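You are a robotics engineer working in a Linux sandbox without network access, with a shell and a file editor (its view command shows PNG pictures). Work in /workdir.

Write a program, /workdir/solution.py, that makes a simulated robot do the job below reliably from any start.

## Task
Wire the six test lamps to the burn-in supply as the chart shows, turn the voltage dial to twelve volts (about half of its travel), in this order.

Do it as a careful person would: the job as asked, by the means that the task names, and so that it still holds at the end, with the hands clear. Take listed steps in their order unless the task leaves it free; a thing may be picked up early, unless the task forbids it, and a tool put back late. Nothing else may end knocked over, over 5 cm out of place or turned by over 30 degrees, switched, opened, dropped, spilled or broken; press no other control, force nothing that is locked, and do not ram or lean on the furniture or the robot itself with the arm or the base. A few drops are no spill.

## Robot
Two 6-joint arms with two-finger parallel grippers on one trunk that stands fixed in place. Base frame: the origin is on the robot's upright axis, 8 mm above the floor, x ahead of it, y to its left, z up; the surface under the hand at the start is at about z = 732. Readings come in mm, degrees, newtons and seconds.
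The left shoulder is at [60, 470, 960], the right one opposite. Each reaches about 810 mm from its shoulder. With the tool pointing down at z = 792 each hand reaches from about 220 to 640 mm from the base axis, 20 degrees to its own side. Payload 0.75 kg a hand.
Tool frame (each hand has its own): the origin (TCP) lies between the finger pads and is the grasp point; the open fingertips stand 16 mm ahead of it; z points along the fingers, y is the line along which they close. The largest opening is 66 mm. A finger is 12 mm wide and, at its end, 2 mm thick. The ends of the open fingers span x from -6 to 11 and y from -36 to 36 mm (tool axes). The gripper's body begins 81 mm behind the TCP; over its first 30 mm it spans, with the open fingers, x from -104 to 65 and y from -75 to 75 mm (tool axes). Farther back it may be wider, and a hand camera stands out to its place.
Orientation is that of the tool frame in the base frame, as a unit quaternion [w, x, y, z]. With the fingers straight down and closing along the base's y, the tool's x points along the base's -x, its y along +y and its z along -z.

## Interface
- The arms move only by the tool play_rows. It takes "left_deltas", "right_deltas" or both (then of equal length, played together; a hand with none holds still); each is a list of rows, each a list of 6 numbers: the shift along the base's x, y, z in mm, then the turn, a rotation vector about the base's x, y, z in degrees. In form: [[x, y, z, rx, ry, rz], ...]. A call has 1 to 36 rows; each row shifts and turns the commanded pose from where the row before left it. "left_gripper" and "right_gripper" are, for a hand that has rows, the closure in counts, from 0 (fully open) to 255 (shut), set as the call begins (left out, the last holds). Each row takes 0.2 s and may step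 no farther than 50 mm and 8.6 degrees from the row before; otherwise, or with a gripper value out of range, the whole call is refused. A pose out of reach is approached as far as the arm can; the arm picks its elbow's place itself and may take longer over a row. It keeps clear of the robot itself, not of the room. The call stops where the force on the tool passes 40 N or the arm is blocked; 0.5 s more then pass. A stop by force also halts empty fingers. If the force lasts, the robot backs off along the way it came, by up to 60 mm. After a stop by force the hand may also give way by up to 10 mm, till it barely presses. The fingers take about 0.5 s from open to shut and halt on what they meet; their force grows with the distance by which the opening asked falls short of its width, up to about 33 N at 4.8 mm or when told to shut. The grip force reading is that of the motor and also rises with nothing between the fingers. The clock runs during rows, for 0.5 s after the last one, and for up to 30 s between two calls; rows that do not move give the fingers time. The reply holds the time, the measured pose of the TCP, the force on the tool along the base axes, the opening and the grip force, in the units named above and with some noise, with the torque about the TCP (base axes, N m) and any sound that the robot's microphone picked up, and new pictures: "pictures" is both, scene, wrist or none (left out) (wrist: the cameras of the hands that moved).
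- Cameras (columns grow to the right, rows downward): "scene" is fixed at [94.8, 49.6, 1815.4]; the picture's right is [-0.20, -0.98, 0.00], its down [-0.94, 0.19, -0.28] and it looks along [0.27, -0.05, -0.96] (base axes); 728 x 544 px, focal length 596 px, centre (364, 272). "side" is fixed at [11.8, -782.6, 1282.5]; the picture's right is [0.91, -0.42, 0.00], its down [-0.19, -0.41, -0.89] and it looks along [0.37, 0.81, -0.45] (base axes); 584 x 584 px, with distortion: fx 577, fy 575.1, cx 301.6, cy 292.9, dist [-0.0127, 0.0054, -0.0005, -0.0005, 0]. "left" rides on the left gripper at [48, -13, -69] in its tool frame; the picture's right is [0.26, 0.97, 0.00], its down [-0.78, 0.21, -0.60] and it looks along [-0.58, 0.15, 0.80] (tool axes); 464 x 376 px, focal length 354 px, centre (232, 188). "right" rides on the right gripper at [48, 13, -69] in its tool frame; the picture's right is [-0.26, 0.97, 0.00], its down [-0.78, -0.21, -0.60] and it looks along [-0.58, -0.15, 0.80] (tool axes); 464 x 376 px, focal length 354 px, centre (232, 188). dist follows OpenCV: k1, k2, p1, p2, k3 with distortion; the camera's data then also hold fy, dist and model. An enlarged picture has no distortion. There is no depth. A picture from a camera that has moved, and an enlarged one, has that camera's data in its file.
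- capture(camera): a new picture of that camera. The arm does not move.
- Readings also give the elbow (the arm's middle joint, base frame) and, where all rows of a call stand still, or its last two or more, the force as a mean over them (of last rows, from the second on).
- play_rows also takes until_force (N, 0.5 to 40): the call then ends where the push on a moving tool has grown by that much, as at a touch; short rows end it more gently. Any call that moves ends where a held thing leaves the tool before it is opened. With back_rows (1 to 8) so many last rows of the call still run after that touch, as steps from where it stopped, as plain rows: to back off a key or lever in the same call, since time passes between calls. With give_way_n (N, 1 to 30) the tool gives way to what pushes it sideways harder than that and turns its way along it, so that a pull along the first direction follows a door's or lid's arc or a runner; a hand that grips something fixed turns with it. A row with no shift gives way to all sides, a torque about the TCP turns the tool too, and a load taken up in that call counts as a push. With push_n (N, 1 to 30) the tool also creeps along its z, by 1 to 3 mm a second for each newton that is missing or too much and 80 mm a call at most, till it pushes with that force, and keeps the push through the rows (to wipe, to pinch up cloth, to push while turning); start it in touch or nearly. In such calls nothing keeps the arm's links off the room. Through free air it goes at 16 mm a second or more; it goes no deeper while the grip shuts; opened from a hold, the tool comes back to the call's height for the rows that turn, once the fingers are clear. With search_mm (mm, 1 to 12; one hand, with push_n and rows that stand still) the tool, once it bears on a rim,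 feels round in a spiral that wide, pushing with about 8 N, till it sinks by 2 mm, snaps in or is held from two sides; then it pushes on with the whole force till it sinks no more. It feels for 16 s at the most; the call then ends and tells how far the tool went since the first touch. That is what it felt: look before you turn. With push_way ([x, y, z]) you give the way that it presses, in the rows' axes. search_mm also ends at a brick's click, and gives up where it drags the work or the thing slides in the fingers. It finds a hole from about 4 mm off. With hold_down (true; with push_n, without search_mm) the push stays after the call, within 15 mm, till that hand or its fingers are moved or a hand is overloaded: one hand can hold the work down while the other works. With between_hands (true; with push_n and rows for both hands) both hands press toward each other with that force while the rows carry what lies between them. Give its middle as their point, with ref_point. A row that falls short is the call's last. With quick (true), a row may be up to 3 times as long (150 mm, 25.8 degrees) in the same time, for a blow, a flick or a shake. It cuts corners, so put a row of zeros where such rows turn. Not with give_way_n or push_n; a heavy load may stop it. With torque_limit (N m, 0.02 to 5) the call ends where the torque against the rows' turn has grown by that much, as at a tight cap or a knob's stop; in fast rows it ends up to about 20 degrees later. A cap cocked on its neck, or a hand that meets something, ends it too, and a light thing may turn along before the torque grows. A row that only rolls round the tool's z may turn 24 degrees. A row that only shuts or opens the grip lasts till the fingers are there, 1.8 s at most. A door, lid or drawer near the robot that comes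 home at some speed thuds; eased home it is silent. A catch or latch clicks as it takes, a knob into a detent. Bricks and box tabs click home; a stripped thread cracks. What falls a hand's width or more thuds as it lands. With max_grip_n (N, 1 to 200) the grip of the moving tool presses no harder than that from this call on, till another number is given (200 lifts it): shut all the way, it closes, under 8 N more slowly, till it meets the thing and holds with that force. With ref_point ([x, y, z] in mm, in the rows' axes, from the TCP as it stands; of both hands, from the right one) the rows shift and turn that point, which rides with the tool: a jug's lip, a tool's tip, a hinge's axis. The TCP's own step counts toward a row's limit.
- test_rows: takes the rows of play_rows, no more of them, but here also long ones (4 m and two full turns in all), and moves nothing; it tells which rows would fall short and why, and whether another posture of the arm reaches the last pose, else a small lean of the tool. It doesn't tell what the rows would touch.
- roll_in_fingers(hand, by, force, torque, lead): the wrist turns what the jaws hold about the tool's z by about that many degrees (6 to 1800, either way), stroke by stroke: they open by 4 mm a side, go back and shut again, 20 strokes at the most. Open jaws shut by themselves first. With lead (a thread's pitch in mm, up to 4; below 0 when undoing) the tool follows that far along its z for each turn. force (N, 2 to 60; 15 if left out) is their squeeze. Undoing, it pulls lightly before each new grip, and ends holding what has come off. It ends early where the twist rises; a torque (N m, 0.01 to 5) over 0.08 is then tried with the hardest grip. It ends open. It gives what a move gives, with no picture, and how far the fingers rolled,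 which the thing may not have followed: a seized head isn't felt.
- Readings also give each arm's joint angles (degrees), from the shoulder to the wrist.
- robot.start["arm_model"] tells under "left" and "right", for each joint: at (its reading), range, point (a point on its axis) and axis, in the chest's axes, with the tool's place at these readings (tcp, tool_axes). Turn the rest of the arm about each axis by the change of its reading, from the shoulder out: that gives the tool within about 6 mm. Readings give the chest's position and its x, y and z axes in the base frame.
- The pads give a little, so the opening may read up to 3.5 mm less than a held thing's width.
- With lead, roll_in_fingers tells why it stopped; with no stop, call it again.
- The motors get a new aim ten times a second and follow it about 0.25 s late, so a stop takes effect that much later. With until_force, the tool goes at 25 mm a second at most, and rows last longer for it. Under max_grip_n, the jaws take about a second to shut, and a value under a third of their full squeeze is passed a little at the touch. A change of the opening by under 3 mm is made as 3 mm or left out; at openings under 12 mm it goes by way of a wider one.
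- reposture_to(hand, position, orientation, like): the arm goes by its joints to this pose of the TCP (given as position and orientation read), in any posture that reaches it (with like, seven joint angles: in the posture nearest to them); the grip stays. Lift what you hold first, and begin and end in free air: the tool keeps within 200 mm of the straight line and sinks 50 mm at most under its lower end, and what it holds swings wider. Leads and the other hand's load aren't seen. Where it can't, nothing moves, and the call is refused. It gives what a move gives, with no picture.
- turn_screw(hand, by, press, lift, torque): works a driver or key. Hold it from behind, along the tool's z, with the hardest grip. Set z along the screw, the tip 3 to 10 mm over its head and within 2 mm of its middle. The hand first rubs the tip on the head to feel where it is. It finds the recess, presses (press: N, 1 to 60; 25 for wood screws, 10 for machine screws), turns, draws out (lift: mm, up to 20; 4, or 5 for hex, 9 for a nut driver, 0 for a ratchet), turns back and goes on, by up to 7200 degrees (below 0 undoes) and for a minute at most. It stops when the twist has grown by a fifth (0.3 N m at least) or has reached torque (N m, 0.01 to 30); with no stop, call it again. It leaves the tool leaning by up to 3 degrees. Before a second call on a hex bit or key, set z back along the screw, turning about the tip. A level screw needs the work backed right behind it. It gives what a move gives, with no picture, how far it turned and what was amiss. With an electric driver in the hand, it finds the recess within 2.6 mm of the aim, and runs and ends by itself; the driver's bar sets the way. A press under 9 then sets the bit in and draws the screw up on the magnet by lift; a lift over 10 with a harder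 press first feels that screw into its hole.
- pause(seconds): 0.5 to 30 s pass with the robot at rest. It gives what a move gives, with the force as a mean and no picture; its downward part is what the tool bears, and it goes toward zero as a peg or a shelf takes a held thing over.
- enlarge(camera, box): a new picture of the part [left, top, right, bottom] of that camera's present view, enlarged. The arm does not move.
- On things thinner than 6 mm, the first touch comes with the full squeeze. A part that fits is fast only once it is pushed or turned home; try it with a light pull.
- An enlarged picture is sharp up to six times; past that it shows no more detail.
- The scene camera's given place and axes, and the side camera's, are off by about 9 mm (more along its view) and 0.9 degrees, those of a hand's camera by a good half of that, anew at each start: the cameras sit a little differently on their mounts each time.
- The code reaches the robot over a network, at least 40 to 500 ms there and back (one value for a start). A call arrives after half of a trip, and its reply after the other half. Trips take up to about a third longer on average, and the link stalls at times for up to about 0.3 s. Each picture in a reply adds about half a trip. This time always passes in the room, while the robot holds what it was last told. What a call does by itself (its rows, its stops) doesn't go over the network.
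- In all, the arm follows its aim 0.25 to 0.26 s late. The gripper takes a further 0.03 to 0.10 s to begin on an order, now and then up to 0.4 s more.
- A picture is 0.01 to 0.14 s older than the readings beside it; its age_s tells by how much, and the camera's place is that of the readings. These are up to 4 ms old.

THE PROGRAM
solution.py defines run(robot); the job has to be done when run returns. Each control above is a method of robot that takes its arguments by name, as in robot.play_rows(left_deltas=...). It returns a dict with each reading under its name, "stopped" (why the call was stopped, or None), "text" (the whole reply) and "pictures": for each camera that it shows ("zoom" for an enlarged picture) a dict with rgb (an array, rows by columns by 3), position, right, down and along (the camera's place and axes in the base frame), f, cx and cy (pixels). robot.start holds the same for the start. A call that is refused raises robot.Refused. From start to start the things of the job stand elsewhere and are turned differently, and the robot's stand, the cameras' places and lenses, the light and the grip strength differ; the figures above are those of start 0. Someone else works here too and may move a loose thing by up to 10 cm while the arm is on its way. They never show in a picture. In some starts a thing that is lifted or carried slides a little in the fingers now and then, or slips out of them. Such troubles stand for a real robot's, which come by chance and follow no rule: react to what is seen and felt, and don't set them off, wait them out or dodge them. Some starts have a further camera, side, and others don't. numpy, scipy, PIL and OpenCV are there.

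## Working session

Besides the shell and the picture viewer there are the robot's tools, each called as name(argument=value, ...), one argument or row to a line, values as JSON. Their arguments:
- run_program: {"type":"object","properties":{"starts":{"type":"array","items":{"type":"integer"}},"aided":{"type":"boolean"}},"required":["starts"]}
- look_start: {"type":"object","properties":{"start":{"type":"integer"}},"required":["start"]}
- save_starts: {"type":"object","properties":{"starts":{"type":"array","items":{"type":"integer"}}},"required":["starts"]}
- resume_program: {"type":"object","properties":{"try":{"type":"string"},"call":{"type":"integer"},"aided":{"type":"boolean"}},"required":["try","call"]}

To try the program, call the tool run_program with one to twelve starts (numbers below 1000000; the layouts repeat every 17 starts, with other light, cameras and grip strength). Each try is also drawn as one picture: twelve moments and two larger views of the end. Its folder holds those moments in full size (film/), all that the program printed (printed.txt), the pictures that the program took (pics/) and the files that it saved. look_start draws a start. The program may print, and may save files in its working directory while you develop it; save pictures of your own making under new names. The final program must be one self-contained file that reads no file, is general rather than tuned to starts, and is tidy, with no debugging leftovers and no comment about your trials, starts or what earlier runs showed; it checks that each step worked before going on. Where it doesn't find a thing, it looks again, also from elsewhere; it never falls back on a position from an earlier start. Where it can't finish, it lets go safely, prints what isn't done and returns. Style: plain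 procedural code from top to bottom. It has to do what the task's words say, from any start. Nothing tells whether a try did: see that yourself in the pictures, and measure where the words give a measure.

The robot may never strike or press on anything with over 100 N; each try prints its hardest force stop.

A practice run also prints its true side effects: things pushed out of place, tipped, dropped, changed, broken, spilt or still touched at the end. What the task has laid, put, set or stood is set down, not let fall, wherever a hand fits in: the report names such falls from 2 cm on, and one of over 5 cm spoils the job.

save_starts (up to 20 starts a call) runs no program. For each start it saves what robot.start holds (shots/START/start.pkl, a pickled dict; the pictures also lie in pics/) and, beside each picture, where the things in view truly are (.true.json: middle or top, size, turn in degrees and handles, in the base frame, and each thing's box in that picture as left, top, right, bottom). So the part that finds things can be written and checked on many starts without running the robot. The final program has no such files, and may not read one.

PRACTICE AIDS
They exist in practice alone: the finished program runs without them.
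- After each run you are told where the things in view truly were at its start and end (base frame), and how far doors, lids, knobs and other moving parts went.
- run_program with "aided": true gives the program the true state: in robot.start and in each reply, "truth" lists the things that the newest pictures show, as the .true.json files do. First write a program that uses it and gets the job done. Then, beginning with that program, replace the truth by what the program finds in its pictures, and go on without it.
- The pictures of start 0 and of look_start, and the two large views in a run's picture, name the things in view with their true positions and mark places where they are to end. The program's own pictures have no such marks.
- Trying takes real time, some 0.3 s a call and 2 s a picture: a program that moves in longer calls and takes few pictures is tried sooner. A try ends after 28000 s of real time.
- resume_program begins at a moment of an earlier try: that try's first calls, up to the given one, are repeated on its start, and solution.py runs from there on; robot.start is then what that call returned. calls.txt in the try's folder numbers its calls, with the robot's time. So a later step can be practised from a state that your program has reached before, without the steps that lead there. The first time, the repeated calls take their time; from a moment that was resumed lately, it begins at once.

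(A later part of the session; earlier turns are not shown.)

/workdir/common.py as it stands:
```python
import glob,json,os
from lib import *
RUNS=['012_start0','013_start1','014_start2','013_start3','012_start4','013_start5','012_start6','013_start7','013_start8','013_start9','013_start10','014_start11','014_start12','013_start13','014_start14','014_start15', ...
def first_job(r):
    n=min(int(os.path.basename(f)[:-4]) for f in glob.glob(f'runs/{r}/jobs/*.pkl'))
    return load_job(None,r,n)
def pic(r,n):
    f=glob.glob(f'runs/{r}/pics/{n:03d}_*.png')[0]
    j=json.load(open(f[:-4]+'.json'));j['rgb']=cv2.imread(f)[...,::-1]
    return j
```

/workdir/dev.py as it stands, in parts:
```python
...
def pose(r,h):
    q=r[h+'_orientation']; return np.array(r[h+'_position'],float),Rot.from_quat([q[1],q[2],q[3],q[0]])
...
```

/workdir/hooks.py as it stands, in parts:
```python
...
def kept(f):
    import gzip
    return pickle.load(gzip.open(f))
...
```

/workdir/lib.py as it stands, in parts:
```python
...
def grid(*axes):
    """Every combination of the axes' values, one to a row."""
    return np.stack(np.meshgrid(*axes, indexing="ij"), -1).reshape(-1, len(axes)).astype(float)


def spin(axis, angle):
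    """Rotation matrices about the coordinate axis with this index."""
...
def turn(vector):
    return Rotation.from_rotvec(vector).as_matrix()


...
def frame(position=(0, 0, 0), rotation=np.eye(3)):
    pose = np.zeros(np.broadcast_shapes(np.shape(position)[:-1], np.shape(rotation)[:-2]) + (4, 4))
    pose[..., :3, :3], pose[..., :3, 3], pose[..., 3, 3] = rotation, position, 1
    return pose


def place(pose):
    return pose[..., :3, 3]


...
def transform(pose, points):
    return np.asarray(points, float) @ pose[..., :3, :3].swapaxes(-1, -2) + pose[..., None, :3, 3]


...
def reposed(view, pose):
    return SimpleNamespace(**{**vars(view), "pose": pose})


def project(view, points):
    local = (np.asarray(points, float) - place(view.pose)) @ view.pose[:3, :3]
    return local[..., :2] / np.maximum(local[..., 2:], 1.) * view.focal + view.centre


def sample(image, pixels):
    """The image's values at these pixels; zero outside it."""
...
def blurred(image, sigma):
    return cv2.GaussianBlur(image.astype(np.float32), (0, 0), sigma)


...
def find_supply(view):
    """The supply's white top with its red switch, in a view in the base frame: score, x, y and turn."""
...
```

run_program(
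  starts=[0,1,3,4,5,6,7,8,9,12,16,39],
)

```text
start 0: the program ran to its end; ended at 104 s after 57 calls; force stops 0; side effects: none; picture: runs/017_start0/film.png
truly, at the start (base frame, mm): red lead middle [380.0, 93.0, 735.0]; red plug middle [390.0, 344.0, 739.0], turned -97.0 degrees; red plug middle [370.0, -158.0, 739.0], turned -35.0 degrees; yellow lead middle [326.0, -150.0, 736.0]; yellow plug middle [281.0, 96.0, 739.0], turned -5.0 degrees; yellow plug middle [369.0, -397.0, 739.0], turned -101.0 degrees; blue lead middle [432.0, -40.0, 735.0]; blue plug middle [436.0, 212.0, 739.0], turned -75.0 degrees; blue plug middle [426.0, -292.0, 739.0], turned -77.0 degrees; white lead middle [310.0, -115.0, 738.0]; white plug middle [319.0, 133.0, 739.0], turned -84.0 degrees; white plug middle [281.0, -363.0, 739.0], turned 175.0 degrees; green lead middle [335.0, -19.0, 735.0]; green plug middle [284.0, 228.0, 739.0], turned -10.0 degrees; green plug middle [380.0, -266.0, 739.0], turned -48.0 degrees; black lead middle [337.0, -43.0, 736.0]
truly, at the end (base frame, mm): red lead middle [380.0, 93.0, 735.0]; red plug middle [390.0, 344.0, 739.0], turned -97.0 degrees; red plug middle [370.0, -158.0, 739.0], turned -35.0 degrees; yellow lead middle [326.0, -150.0, 736.0]; yellow plug middle [281.0, 96.0, 739.0], turned -5.0 degrees; yellow plug middle [369.0, -397.0, 739.0], turned -101.0 degrees; blue lead middle [432.0, -40.0, 735.0]; blue plug middle [436.0, 212.0, 739.0], turned -75.0 degrees; blue plug middle [426.0, -292.0, 739.0], turned -77.0 degrees; white lead middle [310.0, -115.0, 738.0]; white plug middle [319.0, 133.0, 739.0], turned -84.0 degrees; white plug middle [281.0, -363.0, 739.0], turned 175.0 degrees;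 green lead middle [335.0, -19.0, 735.0]; green plug middle [284.0, 228.0, 739.0], turned -10.0 degrees; green plug middle [380.0, -266.0, 739.0], turned -48.0 degrees; black lead middle [337.0, -43.0, 736.0]

start 1: the program ran to its end; ended at 71 s after 57 calls; force stops 0; side effects: none; picture: runs/017_start1/film.png
truly, at the start (base frame, mm): red lead middle [461.0, 173.0, 735.0]; red plug middle [439.0, 423.0, 738.0], turned -91.0 degrees; red plug middle [485.0, -77.0, 739.0], turned -88.0 degrees; yellow lead middle [309.0, 9.0, 735.0]; yellow plug middle [308.0, 261.0, 738.0], turned -63.0 degrees; yellow plug middle [310.0, -242.0, 738.0], turned -56.0 degrees; blue lead middle [476.0, 20.0, 736.0]; blue plug middle [473.0, 270.0, 738.0], turned -75.0 degrees; blue plug middle [468.0, -230.0, 738.0], turned -81.0 degrees; white lead middle [352.0, -95.0, 735.0]; white plug middle [342.0, 157.0, 738.0], turned -82.0 degrees; white plug middle [361.0, -347.0, 738.0], turned -49.0 degrees; green lead middle [453.0, 109.0, 737.0]; green plug middle [497.0, 340.0, 738.0], turned -44.0 degrees; green plug middle [440.0, -115.0, 738.0], turned -88.0 degrees; black lead middle [397.0, -35.0, 735.0]
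truly, at the end (base frame, mm): red lead middle [461.0, 173.0, 735.0]; red plug middle [439.0, 423.0, 738.0], turned -91.0 degrees; red plug middle [485.0, -77.0, 739.0], turned -88.0 degrees; yellow lead middle [309.0, 9.0, 735.0]; yellow plug middle [308.0, 261.0, 738.0], turned -63.0 degrees; yellow plug middle [310.0, -242.0, 738.0], turned -56.0 degrees; blue lead middle [476.0, 20.0, 736.0]; blue plug middle [473.0, 270.0, 738.0], turned -75.0 degrees; blue plug middle [468.0, -230.0, 738.0], turned -81.0 degrees; white lead middle [352.0, -95.0, 735.0]; white plug middle [342.0, 157.0, 738.0], turned -82.0 degrees; white plug middle [361.0, -347.0, 738.0], turned -49.0 degrees; green lead middle [453.0, 109.0, 737.0]; green plug middle [497.0, 340.0, 738.0], turned -44.0 degrees; green plug middle [440.0, -115.0, 738.0], turned -88.0 degrees; black lead middle [397.0, -35.0, 735.0]

start 3: the program ran to its end; ended at 89 s after 57 calls; force stops 0; side effects: none; picture: runs/017_start3/film.png
truly, at the start (base frame, mm): red lead middle [459.0, 146.0, 750.0]; red plug middle [520.0, 381.0, 753.0], turned -178.0 degrees; red plug middle [414.0, -87.0, 755.0], turned 11.0 degrees; yellow lead middle [311.0, 6.0, 749.0]; yellow plug middle [336.0, 257.0, 753.0], turned -69.0 degrees; yellow plug middle [285.0, -244.0, 753.0], turned -62.0 degrees; blue lead middle [492.0, 38.0, 749.0]; blue plug middle [521.0, 289.0, 753.0], turned -114.0 degrees; blue plug middle [464.0, -212.0, 753.0], turned -84.0 degrees; white lead middle [401.0, -140.0, 750.0]; white plug middle [372.0, 110.0, 753.0], turned -86.0 degrees; white plug middle [429.0, -390.0, 753.0], turned -20.0 degrees; green lead middle [440.0, 47.0, 750.0]; green plug middle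 [462.0, 297.0, 753.0], turned -28.0 degrees; green plug middle [415.0, -203.0, 753.0], turned -90.0 degrees; black lead middle [385.0, 28.0, 749.0]
truly, at the end (base frame, mm): red lead middle [459.0, 146.0, 750.0]; red plug middle [520.0, 381.0, 753.0], turned -178.0 degrees; red plug middle [414.0, -87.0, 755.0], turned 11.0 degrees; yellow lead middle [311.0, 6.0, 749.0]; yellow plug middle [336.0, 257.0, 753.0], turned -69.0 degrees; yellow plug middle [285.0, -244.0, 753.0], turned -62.0 degrees; blue lead middle [492.0, 38.0, 749.0]; blue plug middle [521.0, 289.0, 753.0], turned -114.0 degrees; blue plug middle [464.0, -212.0, 753.0], turned -84.0 degrees; white lead middle [401.0, -140.0, 750.0]; white plug middle [372.0, 110.0, 753.0], turned -86.0 degrees; white plug middle [429.0, -390.0, 753.0], turned -20.0 degrees; green lead middle [440.0, 47.0, 750.0]; green plug middle [462.0, 297.0, 753.0], turned -28.0 degrees; green plug middle [415.0, -203.0, 753.0], turned -90.0 degrees; black lead middle [385.0, 28.0, 749.0]

start 4: the program ran to its end; ended at 73 s after 57 calls; force stops 0; side effects: none; picture: runs/017_start4/film.png
truly, at the start (base frame, mm): red lead middle [306.0, 64.0, 746.0]; red plug middle [275.0, 313.0, 750.0], turned -79.0 degrees; red plug middle [336.0, -185.0, 750.0], turned -58.0 degrees; yellow lead middle [256.0, -132.0, 746.0]; yellow plug middle [234.0, 119.0, 750.0], turned -58.0 degrees; yellow plug middle [278.0, -383.0, 750.0], turned -52.0 degrees; blue lead middle [390.0, -29.0, 746.0]; blue plug middle [412.0, 222.0, 750.0], turned -91.0 degrees; blue plug middle [368.0, -280.0, 750.0], turned -95.0 degrees; white lead middle [351.0, -101.0, 747.0]; white plug middle [273.0, 131.0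, 750.0], turned -80.0 degrees; white plug middle [401.0, -344.0, 750.0], turned 9.0 degrees; green lead middle [368.0, 119.0, 746.0]; green plug middle [350.0, 370.0, 750.0], turned -77.0 degrees; green plug middle [387.0, -132.0, 750.0], turned -85.0 degrees; black lead middle [276.0, -2.0, 746.0]
truly, at the end (base frame, mm): red lead middle [306.0, 64.0, 746.0]; red plug middle [275.0, 313.0, 750.0], turned -79.0 degrees; red plug middle [336.0, -185.0, 750.0], turned -58.0 degrees; yellow lead middle [256.0, -132.0, 746.0]; yellow plug middle [234.0, 119.0, 750.0], turned -58.0 degrees; yellow plug middle [278.0, -383.0, 750.0], turned -52.0 degrees; blue lead middle [390.0, -29.0, 746.0]; blue plug middle [412.0, 222.0, 750.0], turned -91.0 degrees; blue plug middle [368.0, -280.0, 750.0], turned -95.0 degrees; white lead middle [351.0, -101.0, 747.0]; white plug middle [273.0, 131.0, 750.0], turned -80.0 degrees; white plug middle [401.0, -344.0, 750.0], turned 9.0 degrees; green lead middle [368.0, 119.0, 746.0]; green plug middle [350.0, 370.0, 750.0], turned -77.0 degrees; green plug middle [387.0, -132.0, 750.0], turned -85.0 degrees; black lead middle [276.0, -2.0, 746.0]

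start 5: the program ran to its end; ended at 82 s after 57 calls; force stops 0; side effects: none; picture: runs/017_start5/film.png
truly, at the start (base frame, mm): red lead middle [427.0, 128.0, 746.0]; red plug middle [435.0, 379.0, 749.0], turned -47.0 degrees; red plug middle [414.0, -123.0, 749.0], turned -102.0 degrees; yellow lead middle [321.0, 7.0, 745.0]; yellow plug middle [358.0, 256.0, 749.0], turned -72.0 degrees; yellow plug middle [284.0, -241.0, 749.0], turned -65.0 degrees; blue lead middle [498.0, 14.0, 745.0]; blue plug middle [525.0, 260.0, 749.0], turned -68.0 degrees; blue plug middle [466.0, -230.0, 749.0], turned -128.0 degrees; white lead middle [366.0, -43.0, 745.0]; white plug middle [389.0, 208.0, 749.0], turned -89.0 degrees; white plug middle [343.0, -293.0, 749.0], turned -56.0 degrees; green lead middle [488.0, 65.0, 746.0]; green plug middle [511.0, 313.0, 749.0], turned -113.0 degrees; green plug middle [503.0, -183.0, 749.0], turned -57.0 degrees; black lead middle [412.0, 31.0, 746.0]
truly, at the end (base frame, mm): red lead middle [427.0, 128.0, 746.0]; red plug middle [435.0, 379.0, 749.0], turned -47.0 degrees; red plug middle [414.0, -123.0, 749.0], turned -102.0 degrees; yellow lead middle [321.0, 7.0, 745.0]; yellow plug middle [358.0, 256.0, 749.0], turned -72.0 degrees; yellow plug middle [284.0, -241.0, 749.0], turned -65.0 degrees; blue lead middle [498.0, 14.0, 745.0]; blue plug middle [525.0, 260.0, 749.0], turned -68.0 degrees; blue plug middle [466.0, -230.0, 749.0], turned -128.0 degrees; white lead middle [366.0, -43.0, 745.0]; white plug middle [389.0, 208.0, 749.0], turned -89.0 degrees; white plug middle [343.0, -293.0, 749.0], turned -56.0 degrees; green lead middle [488.0, 65.0, 746.0]; green plug middle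 [511.0, 313.0, 749.0], turned -113.0 degrees; green plug middle [503.0, -183.0, 749.0], turned -57.0 degrees; black lead middle [412.0, 31.0, 746.0]

start 6: the program ran to its end; ended at 70 s after 57 calls; force stops 0; side effects: none; picture: runs/017_start6/film.png
truly, at the start (base frame, mm): red lead middle [353.0, 161.0, 742.0]; red plug middle [383.0, 411.0, 746.0], turned -113.0 degrees; red plug middle [322.0, -89.0, 746.0], turned -58.0 degrees; yellow lead middle [228.0, -70.0, 742.0]; yellow plug middle [244.0, 181.0, 746.0], turned -67.0 degrees; yellow plug middle [212.0, -322.0, 746.0], turned -60.0 degrees; blue lead middle [399.0, 23.0, 742.0]; blue plug middle [415.0, 275.0, 746.0], turned -77.0 degrees; blue plug middle [384.0, -228.0, 746.0], turned -79.0 degrees; white lead middle [251.0, -7.0, 742.0]; white plug middle [277.0, 244.0, 746.0], turned -93.0 degrees; white plug middle [225.0, -257.0, 746.0], turned -58.0 degrees; green lead middle [361.0, 66.0, 742.0]; green plug middle [383.0, 317.0, 746.0], turned -128.0 degrees; green plug middle [338.0, -185.0, 746.0], turned -49.0 degrees; black lead middle [289.0, -58.0, 742.0]
truly, at the end (base frame, mm): red lead middle [353.0, 161.0, 742.0]; red plug middle [383.0, 411.0, 746.0], turned -113.0 degrees; red plug middle [322.0, -89.0, 746.0], turned -58.0 degrees; yellow lead middle [228.0, -70.0, 742.0]; yellow plug middle [244.0, 181.0, 746.0], turned -67.0 degrees; yellow plug middle [212.0, -322.0, 746.0], turned -60.0 degrees; blue lead middle [399.0, 23.0, 742.0]; blue plug middle [415.0, 275.0, 746.0], turned -77.0 degrees; blue plug middle [384.0, -228.0, 746.0], turned -79.0 degrees; white lead middle [251.0, -7.0, 742.0]; white plug middle [277.0, 244.0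, 746.0], turned -93.0 degrees; white plug middle [225.0, -257.0, 746.0], turned -58.0 degrees; green lead middle [361.0, 66.0, 742.0]; green plug middle [383.0, 317.0, 746.0], turned -128.0 degrees; green plug middle [338.0, -185.0, 746.0], turned -49.0 degrees; black lead middle [289.0, -58.0, 742.0]

start 7: the program ran to its end; ended at 70 s after 57 calls; force stops 0; side effects: none; picture: runs/017_start7/film.png
truly, at the start (base frame, mm): red lead middle [366.0, 87.0, 735.0]; red plug middle [362.0, 339.0, 739.0], turned -113.0 degrees; red plug middle [371.0, -165.0, 739.0], turned 78.0 degrees; yellow lead middle [277.0, -74.0, 735.0]; yellow plug middle [278.0, 178.0, 739.0], turned -64.0 degrees; yellow plug middle [275.0, -325.0, 739.0], turned -57.0 degrees; blue lead middle [413.0, 18.0, 735.0]; blue plug middle [424.0, 269.0, 739.0], turned 37.0 degrees; blue plug middle [403.0, -234.0, 739.0], turned -79.0 degrees; white lead middle [322.0, -100.0, 735.0]; white plug middle [313.0, 151.0, 739.0], turned -81.0 degrees; white plug middle [331.0, -352.0, 739.0], turned -48.0 degrees; green lead middle [396.0, 109.0, 735.0]; green plug middle [401.0, 361.0, 739.0], turned 20.0 degrees; green plug middle [373.0, -140.0, 750.0], turned 91.0 degrees; black lead middle [345.0, 4.0, 735.0]
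truly, at the end (base frame, mm): red lead middle [366.0, 87.0, 735.0]; red plug middle [362.0, 339.0, 739.0], turned -113.0 degrees; red plug middle [371.0, -165.0, 739.0], turned 78.0 degrees; yellow lead middle [277.0, -74.0, 735.0]; yellow plug middle [278.0, 178.0, 739.0], turned -64.0 degrees; yellow plug middle [275.0, -325.0, 739.0], turned -57.0 degrees; blue lead middle [413.0, 18.0, 735.0]; blue plug middle [424.0, 269.0, 739.0], turned 37.0 degrees; blue plug middle [403.0, -234.0, 739.0], turned -79.0 degrees; white lead middle [322.0, -100.0, 735.0]; white plug middle [313.0, 151.0, 739.0], turned -81.0 degrees; white plug middle [331.0, -352.0, 739.0], turned -48.0 degrees; green lead middle [396.0, 109.0, 735.0]; green plug middle [401.0, 361.0, 739.0], turned 20.0 degrees; green plug middle [373.0, -140.0, 750.0], turned 91.0 degrees; black lead middle [345.0, 4.0, 735.0]

start 8: the program ran to its end; ended at 71 s after 57 calls; force stops 0; side effects: none; picture: runs/017_start8/film.png
truly, at the start (base frame, mm): red lead middle [345.0, 126.0, 736.0]; red plug middle [324.0, 371.0, 738.0], turned -107.0 degrees; red plug middle [368.0, -120.0, 751.0], turned 142.0 degrees; yellow lead middle [234.0, 23.0, 734.0]; yellow plug middle [229.0, 275.0, 738.0], turned -62.0 degrees; yellow plug middle [240.0, -229.0, 738.0], turned -55.0 degrees; blue lead middle [418.0, 50.0, 734.0]; blue plug middle [420.0, 302.0, 738.0], turned -74.0 degrees; blue plug middle [415.0, -202.0, 738.0], turned -76.0 degrees; white lead middle [270.0, 50.0, 734.0]; white plug middle [258.0, 301.0, 738.0], turned -81.0 degrees; white plug middle [283.0, -202.0, 738.0], turned -48.0 degrees; green lead middle [370.0, 135.0, 734.0]; green plug middle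 [372.0, 387.0, 738.0], turned -87.0 degrees; green plug middle [367.0, -117.0, 738.0], turned 136.0 degrees; black lead middle [351.0, -18.0, 736.0]
truly, at the end (base frame, mm): red lead middle [345.0, 126.0, 736.0]; red plug middle [324.0, 371.0, 738.0], turned -107.0 degrees; red plug middle [368.0, -120.0, 751.0], turned 142.0 degrees; yellow lead middle [234.0, 23.0, 734.0]; yellow plug middle [229.0, 275.0, 738.0], turned -62.0 degrees; yellow plug middle [240.0, -229.0, 738.0], turned -55.0 degrees; blue lead middle [418.0, 50.0, 734.0]; blue plug middle [420.0, 302.0, 738.0], turned -74.0 degrees; blue plug middle [415.0, -202.0, 738.0], turned -76.0 degrees; white lead middle [270.0, 50.0, 734.0]; white plug middle [258.0, 301.0, 738.0], turned -81.0 degrees; white plug middle [283.0, -202.0, 738.0], turned -48.0 degrees; green lead middle [370.0, 135.0, 734.0]; green plug middle [372.0, 387.0, 738.0], turned -87.0 degrees; green plug middle [367.0, -117.0, 738.0], turned 136.0 degrees; black lead middle [351.0, -18.0, 736.0]

start 9: the program ran to its end; ended at 90 s after 57 calls; force stops 0; side effects: none; picture: runs/017_start9/film.png
truly, at the start (base frame, mm): red lead middle [324.0, 14.0, 743.0]; red plug middle [323.0, 265.0, 747.0], turned -104.0 degrees; red plug middle [326.0, -238.0, 747.0], turned -47.0 degrees; yellow lead middle [241.0, -51.0, 743.0]; yellow plug middle [256.0, 200.0, 747.0], turned -67.0 degrees; yellow plug middle [226.0, -302.0, 747.0], turned -60.0 degrees; blue lead middle [421.0, 10.0, 743.0]; blue plug middle [428.0, 262.0, 747.0], turned -75.0 degrees; blue plug middle [414.0, -242.0, 747.0], turned -77.0 degrees; white lead middle [277.0, -155.0, 744.0]; white plug middle [306.0, 95.0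, 747.0], turned -104.0 degrees; white plug middle [257.0, -406.0, 747.0], turned 67.0 degrees; green lead middle [375.0, 49.0, 743.0]; green plug middle [368.0, 301.0, 747.0], turned -83.0 degrees; green plug middle [381.0, -203.0, 747.0], turned -50.0 degrees; black lead middle [296.0, -76.0, 743.0]
truly, at the end (base frame, mm): red lead middle [324.0, 14.0, 743.0]; red plug middle [323.0, 265.0, 747.0], turned -104.0 degrees; red plug middle [326.0, -238.0, 747.0], turned -47.0 degrees; yellow lead middle [241.0, -51.0, 743.0]; yellow plug middle [256.0, 200.0, 747.0], turned -67.0 degrees; yellow plug middle [226.0, -302.0, 747.0], turned -60.0 degrees; blue lead middle [421.0, 10.0, 743.0]; blue plug middle [428.0, 262.0, 747.0], turned -75.0 degrees; blue plug middle [414.0, -242.0, 747.0], turned -77.0 degrees; white lead middle [277.0, -155.0, 744.0]; white plug middle [306.0, 95.0, 747.0], turned -104.0 degrees; white plug middle [257.0, -406.0, 747.0], turned 67.0 degrees; green lead middle [375.0, 49.0, 743.0]; green plug middle [368.0, 301.0, 747.0], turned -83.0 degrees; green plug middle [381.0, -203.0, 747.0], turned -50.0 degrees; black lead middle [296.0, -76.0, 743.0]

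start 12: the program ran to its end; ended at 71 s after 57 calls; force stops 0; side effects: none; picture: runs/017_start12/film.png
truly, at the start (base frame, mm): red lead middle [424.0, 152.0, 749.0]; red plug middle [364.0, 395.0, 752.0], turned -174.0 degrees; red plug middle [494.0, -87.0, 754.0], turned 20.0 degrees; yellow lead middle [311.0, -5.0, 749.0]; yellow plug middle [301.0, 247.0, 752.0], turned -61.0 degrees; yellow plug middle [321.0, -256.0, 752.0], turned -54.0 degrees; blue lead middle [472.0, -59.0, 749.0]; blue plug middle [446.0, 188.0, 752.0], turned 119.0 degrees; blue plug middle [472.0, -308.0, 752.0], turned 165.0 degrees; white lead middle [398.0, -79.0, 750.0]; white plug middle [393.0, 160.0, 752.0], turned -130.0 degrees; white plug middle [380.0, -323.0, 752.0], turned -114.0 degrees; green lead middle [476.0, 10.0, 750.0]; green plug middle [475.0, 261.0, 752.0], turned 39.0 degrees; green plug middle [481.0, -240.0, 752.0], turned -89.0 degrees; black lead middle [380.0, 40.0, 749.0]
truly, at the end (base frame, mm): red lead middle [424.0, 152.0, 749.0]; red plug middle [364.0, 395.0, 752.0], turned -174.0 degrees; red plug middle [494.0, -87.0, 754.0], turned 20.0 degrees; yellow lead middle [311.0, -5.0, 749.0]; yellow plug middle [301.0, 247.0, 752.0], turned -61.0 degrees; yellow plug middle [321.0, -256.0, 752.0], turned -54.0 degrees; blue lead middle [472.0, -59.0, 749.0]; blue plug middle [446.0, 188.0, 752.0], turned 119.0 degrees; blue plug middle [472.0, -308.0, 752.0], turned 165.0 degrees; white lead middle [398.0, -79.0, 750.0]; white plug middle [393.0, 160.0, 752.0], turned -130.0 degrees; white plug middle [380.0, -323.0, 752.0], turned -114.0 degrees; green lead middle [476.0, 10.0, 750.0]; green plug middle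 [475.0, 261.0, 752.0], turned 39.0 degrees; green plug middle [481.0, -240.0, 752.0], turned -89.0 degrees; black lead middle [380.0, 40.0, 749.0]

start 16: the program ran to its end; ended at 79 s after 57 calls; force stops 0; side effects: none; picture: runs/017_start16/film.png
truly, at the start (base frame, mm): red lead middle [412.0, 70.0, 735.0]; red plug middle [405.0, 313.0, 738.0], turned -132.0 degrees; red plug middle [419.0, -174.0, 738.0], turned -101.0 degrees; yellow lead middle [371.0, -91.0, 734.0]; yellow plug middle [315.0, 152.0, 738.0], turned 81.0 degrees; yellow plug middle [411.0, -338.0, 738.0], turned -65.0 degrees; blue lead middle [473.0, 59.0, 734.0]; blue plug middle [464.0, 311.0, 738.0], turned -71.0 degrees; blue plug middle [482.0, -193.0, 738.0], turned -73.0 degrees; white lead middle [335.0, -9.0, 735.0]; white plug middle [330.0, 242.0, 738.0], turned 12.0 degrees; white plug middle [346.0, -259.0, 738.0], turned -106.0 degrees; green lead middle [441.0, 69.0, 734.0]; green plug middle [432.0, 320.0, 738.0], turned -81.0 degrees; green plug middle [449.0, -183.0, 738.0], turned -47.0 degrees; black lead middle [416.0, -24.0, 734.0]
truly, at the end (base frame, mm): red lead middle [412.0, 70.0, 735.0]; red plug middle [405.0, 313.0, 738.0], turned -132.0 degrees; red plug middle [419.0, -174.0, 738.0], turned -101.0 degrees; yellow lead middle [371.0, -91.0, 734.0]; yellow plug middle [315.0, 152.0, 738.0], turned 81.0 degrees; yellow plug middle [411.0, -338.0, 738.0], turned -65.0 degrees; blue lead middle [473.0, 59.0, 734.0]; blue plug middle [464.0, 311.0, 738.0], turned -71.0 degrees; blue plug middle [482.0, -193.0, 738.0], turned -73.0 degrees; white lead middle [335.0, -9.0, 735.0]; white plug middle [330.0, 242.0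, 738.0], turned 12.0 degrees; white plug middle [346.0, -259.0, 738.0], turned -106.0 degrees; green lead middle [441.0, 69.0, 734.0]; green plug middle [432.0, 320.0, 738.0], turned -81.0 degrees; green plug middle [449.0, -183.0, 738.0], turned -47.0 degrees; black lead middle [416.0, -24.0, 734.0]

start 39: the program ran to its end; ended at 81 s after 57 calls; force stops 0; side effects: none; picture: runs/017_start39/film.png
truly, at the start (base frame, mm): red lead middle [328.0, 138.0, 740.0]; red plug middle [336.0, 390.0, 743.0], turned -47.0 degrees; red plug middle [315.0, -113.0, 743.0], turned -102.0 degrees; yellow lead middle [222.0, 18.0, 739.0]; yellow plug middle [259.0, 267.0, 743.0], turned -72.0 degrees; yellow plug middle [184.0, -231.0, 743.0], turned -65.0 degrees; blue lead middle [399.0, 24.0, 739.0]; blue plug middle [426.0, 271.0, 743.0], turned -68.0 degrees; blue plug middle [366.0, -220.0, 743.0], turned -128.0 degrees; white lead middle [267.0, -32.0, 739.0]; white plug middle [289.0, 219.0, 743.0], turned -89.0 degrees; white plug middle [244.0, -283.0, 743.0], turned -56.0 degrees; green lead middle [388.0, 75.0, 740.0]; green plug middle [412.0, 324.0, 743.0], turned -113.0 degrees; green plug middle [403.0, -172.0, 743.0], turned -57.0 degrees; black lead middle [313.0, 42.0, 740.0]
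truly, at the end (base frame, mm): red lead middle [328.0, 138.0, 740.0]; red plug middle [336.0, 390.0, 743.0], turned -47.0 degrees; red plug middle [315.0, -113.0, 743.0], turned -102.0 degrees; yellow lead middle [222.0, 18.0, 739.0]; yellow plug middle [259.0, 267.0, 743.0], turned -72.0 degrees; yellow plug middle [184.0, -231.0, 743.0], turned -65.0 degrees; blue lead middle [399.0, 24.0, 739.0]; blue plug middle [426.0, 271.0, 743.0], turned -68.0 degrees; blue plug middle [366.0, -220.0, 743.0], turned -128.0 degrees; white lead middle [267.0, -32.0, 739.0]; white plug middle [289.0, 219.0, 743.0], turned -89.0 degrees; white plug middle [244.0, -283.0, 743.0], turned -56.0 degrees; green lead middle [388.0, 75.0, 740.0]; green plug middle [412.0, 324.0, 743.0], turned -113.0 degrees; green plug middle [403.0, -172.0, 743.0], turned -57.0 degrees; black lead middle [313.0, 42.0, 740.0]
```

```bash
cd /workdir && python - <<'E'
from common import *
rows=[]
for s in (0,6,16):
    r=f'017_start{s}'
    V=kept(glob.glob(f'runs/{r}/kept/*chart*')[0])['views']
    rows.append(np.hstack([cv2.resize(V[i].rgb[...,::-1],(310,250)) for i in(0,1,2,3,5,6)]))
r='017_start39'
V=kept(glob.glob(f'runs/{r}/kept/*lookouts*')[0])['views']+kept(glob.glob(f'runs/{r}/kept/*high*')[0])['views']
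for k in(0,1):rows.append(np.hstack([cv2.resize(v.rgb[...,::-1],(310,250)) for v in V[k::2]]))
cv2.imwrite('v/a.png',np.vstack(rows))
for r in sorted(glob.glob('runs/017_*')):
    j=first_job(r[5:]);print(r,j.bench*[1,1,1,57.3],[np.array(find_supply(v))*[100,1,1,57.3] for v in kept(glob.glob(f'{r}/kept/*high*')[0])['views']])
E
```

```text
runs/017_start0 [478.6 -31.1 734.   -0.8] [array([100. , 480.1, -17.4,  -3. ]), array([ 99.1, 466.4, -33.5,  -7.5])]
runs/017_start1 [525.8  41.6 736.4  -2. ] [array([103.3, 496. ,  56. ,   0. ]), array([ 99.4, 490.2,  26.1,   4.5])]
runs/017_start12 [518.1  24.9 748.8   3.1] [array([ 90.4, 506. ,  24. ,   0. ]), array([ 76.9, 540.2,  36.1,   4.5])]
runs/017_start16 [525.4  23.  734.7   0.9] [array([ 83.8, 500. ,  82. ,   0. ]), array([108.2, 518. ,  22. ,   0. ])]
runs/017_start3 [521.9  35.3 752.4  -6.5] [array([ 85.2, 528.4,  -1.5,  -7.5]), array([ 85.3, 542. ,  32. ,   0. ])]
runs/017_start39 [441.9  33.2 738.2  -6.1] [array([ 71.1, 444. ,  73.3,  -1.5]), array([ 72. , 416.4,  20.5,  -7.5])]
runs/017_start4 [453.6  24.7 744.9   1.3] [array([101.1, 436. ,   0. ,   0. ]), array([ 90.2, 448.2,  28.1,   4.5])]
runs/017_start5 [541.7  20.7 746.5  -6.3] [array([ 84.7, 546.1,  80.6,  -3. ]), array([ 78.5, 524.2,  11.9,  -4.5])]
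runs/017_start6 [435.6  28.9 741.   -5.2] [array([ 98.2, 416.3,  35.2,  -6. ]), array([108.5, 444.6,  23.8,  -9. ])]
runs/017_start7 [483.   45.  733.9   2.1] [array([ 87.7, 454. ,  32. ,   0. ]), array([ 78.3, 482. ,  52. ,   0. ])]
runs/017_start8 [452.3  86.1 733.    1.9] [array([ 82.5, 444. ,  68. ,   0. ]), array([ 76.5, 458. ,  46. ,   0. ])]
runs/017_start9 [451.3 -36.4 742.8  -1.2] [array([105.8, 464. , -30. ,   0. ]), array([116.3, 452. , -36. ,   0. ])]
```

View /workdir/v/a.png

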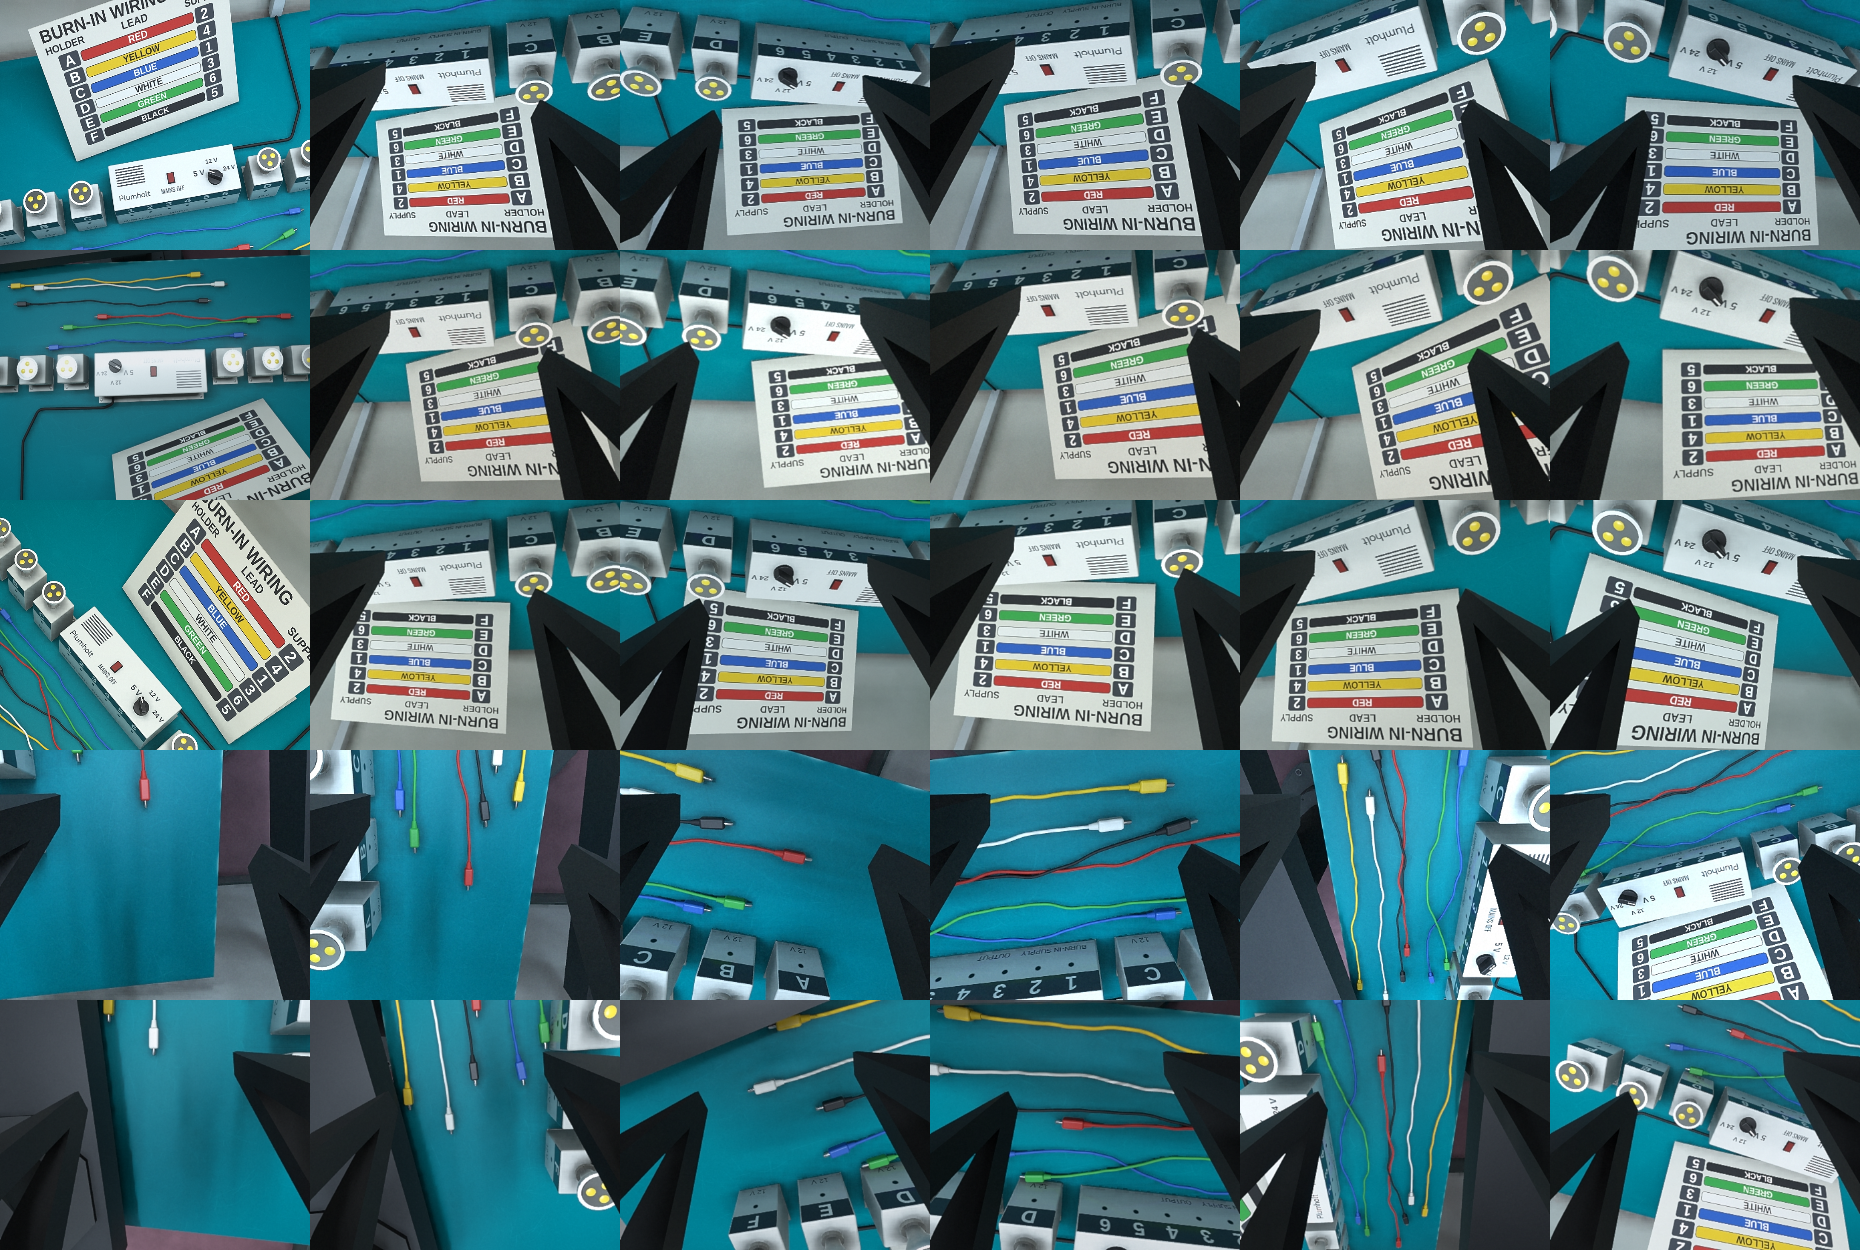

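```bash
cd /workdir && cat > t17.py <<'E'
from common import *
def tiles(v):
    g=blurred(v.rgb.max(2),.6);dark=np.uint8(g<.55*np.percentile(g,92))
    cs,h=cv2.findContours(dark,cv2.RETR_CCOMP,cv2.CHAIN_APPROX_NONE);P=[]
    for c,hh in zip(cs,h[0]):
        a=cv2.contourArea(c)
        if hh[3]<0 and hh[2]>=0 and 150<a<2500:
            (x,y),(w,hg),_=cv2.minAreaRect(c)
            if a>.7*w*hg and max(w,hg)<2*min(w,hg):m=cv2.moments(c);P.append((m['m10']/a,m['m01']/a))
    if len(P)!=12:return None
    P=np.array(P);d=(np.c_[(P-v.centre)/v.focal,np.ones(12)])@v.pose[:3,:3].T;o=place(v.pose)
    n=np.array([-.7,0,.7]);Q=o+d*((np.array([260,0,100])-o)@n/(d@n))[:,None]
    i=np.argsort(-Q[:,1]);i=np.r_[i[:6][np.argsort(-Q[i[:6],2])],i[6:][np.argsort(-Q[i[6:],2])]]
    return P[i]
for r in sorted(glob.glob('runs/017_*')):
    V=kept(glob.glob(f'{r}/kept/*chart*')[0])['views'];O=[(v,tiles(v)) for v in V];ok=[i for i,o in enumerate(O) if o[1] is not None];O=[O[i] for i in ok]
    if len({tuple(place(v.pose).round()) for v,_ in O})<2:print(r,ok);continue
    def f(p):
        T=frame(p[:3],spin(2,p[3])@spin(1,p[4]));G=grid([0],[p[5],-p[5]],p[6]*np.arange(2.5,-3,-1));res=[]
        for k,(v,P) in enumerate(O):
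            e=p[7+3*k:10+3*k];res+=[(project(reposed(v,v.pose@frame(rotation=turn(e))),transform(T,G))-P).ravel(),e/.006]
        return np.concatenate(res)
    s=least_squares(f,np.r_[260,0,100,0,.8,140,30,np.zeros(3*len(O))]);print(r,ok,s.x[:7]*[1,1,1,57.3,57.3,1,1],'%.2f'%np.sqrt(np.mean(s.fun**2)))
    if r.endswith('t0'):
        p=s.x;T=frame(p[:3],spin(2,p[3])@spin(1,p[4]));v=O[0][0];v=reposed(v,v.pose@frame(rotation=turn(p[7:10])))
        G=grid(np.arange(180,-130,-.5),np.arange(200,-200,-.5),[0])[:,::-1].reshape(620,800,3);cv2.imwrite('v/a.png',sample(v.rgb,project(v,transform(T,G)))[...,::-1])
E
python t17.py
```

```text
runs/017_start0 []
runs/017_start1 [0, 2, 4, 6, 8] [273.   19.8 123.1   9.6  29.8 151.1  35.4] 0.12
runs/017_start12 [2]
runs/017_start16 []
runs/017_start3 []
runs/017_start39 []
runs/017_start4 [4]
runs/017_start5 [1, 3]
runs/017_start6 []
runs/017_start7 []
runs/017_start8 [2]
runs/017_start9 []
```

View /workdir/v/a.png

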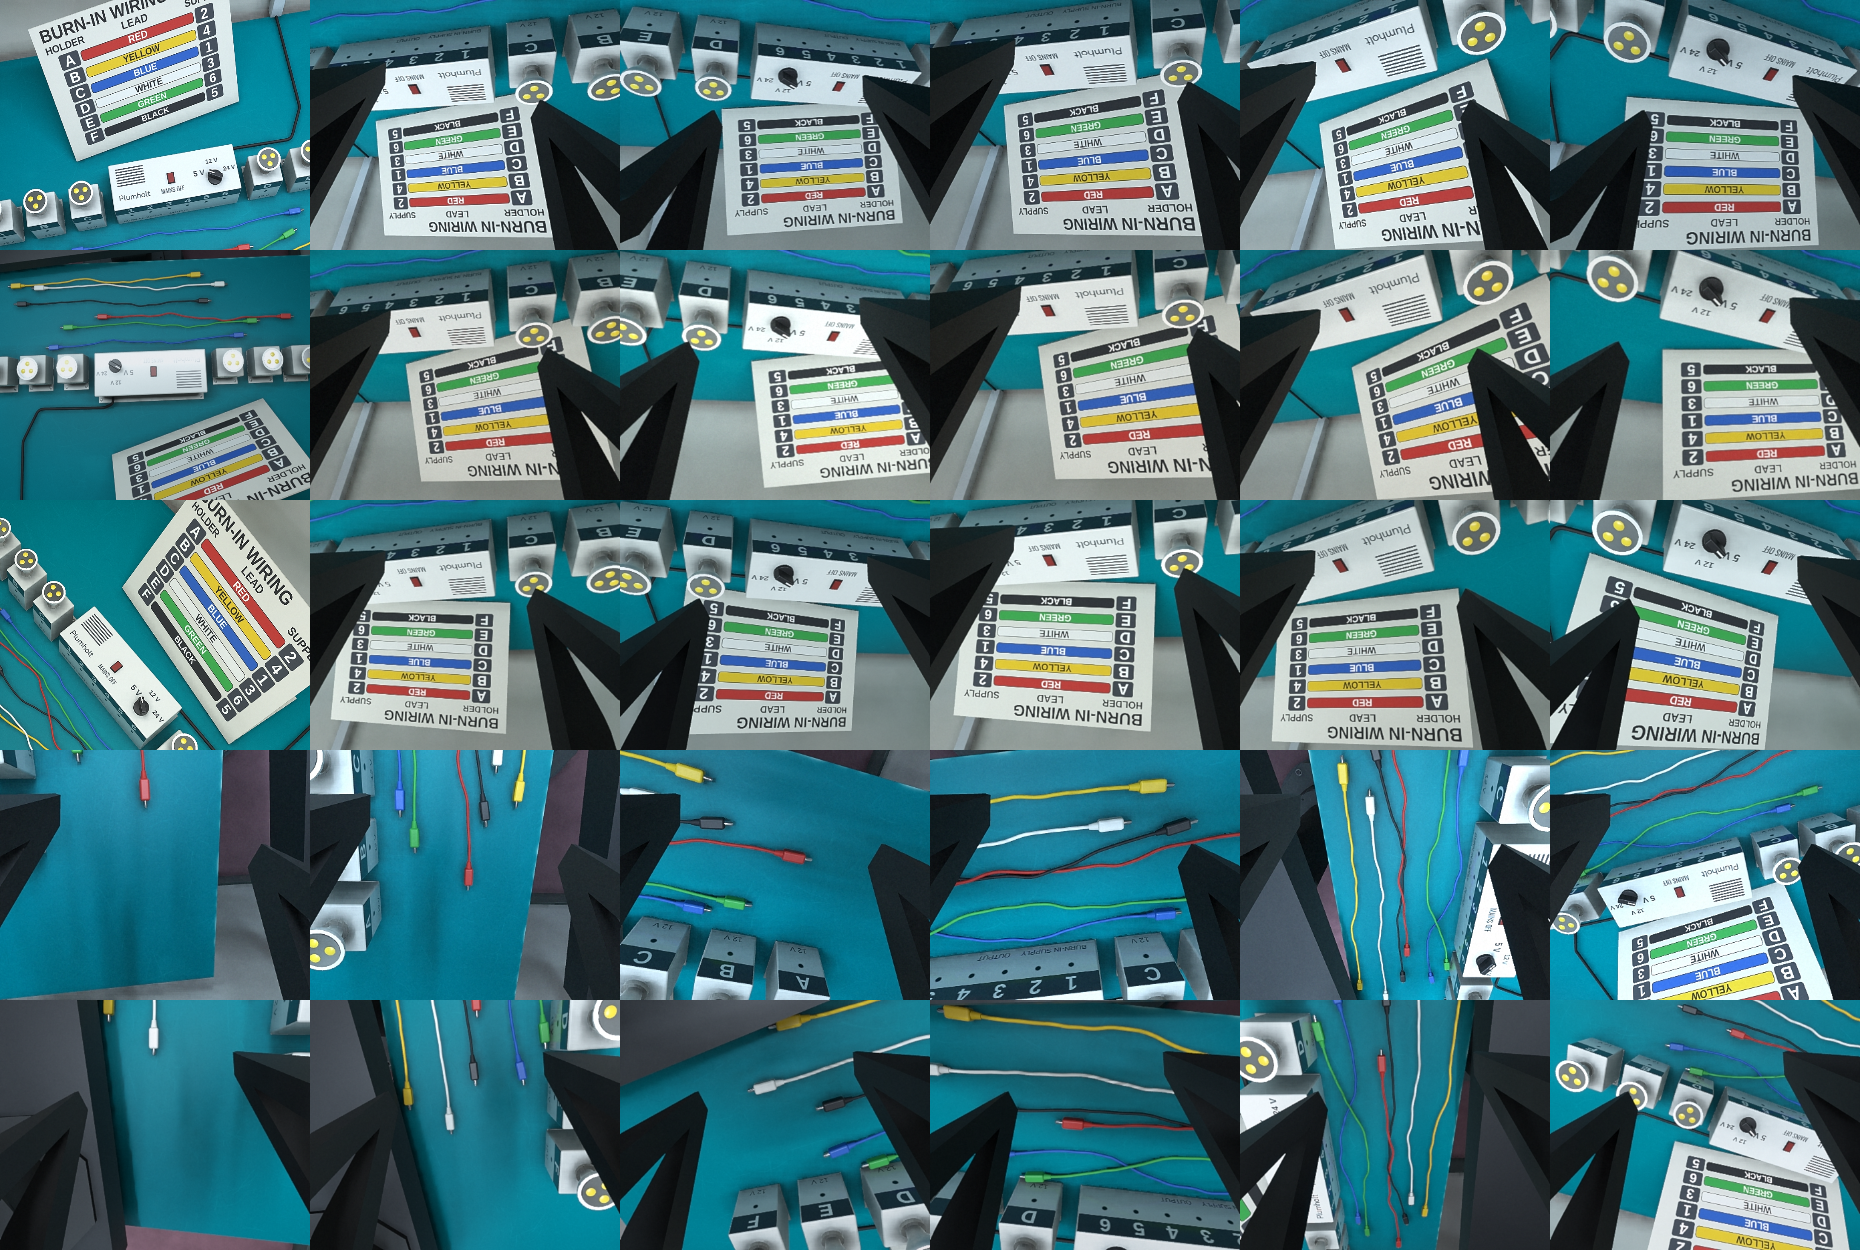

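```bash
cd /workdir && sed -i "s/r.endswith('t0')/r.endswith('t1')/; s/runs\/017_\*/runs\/017_start1/" t17.py && python t17.py
```

```text
runs/017_start1 [0, 2, 4, 6, 8] [273.   19.8 123.1   9.6  29.8 151.1  35.4] 0.12
```

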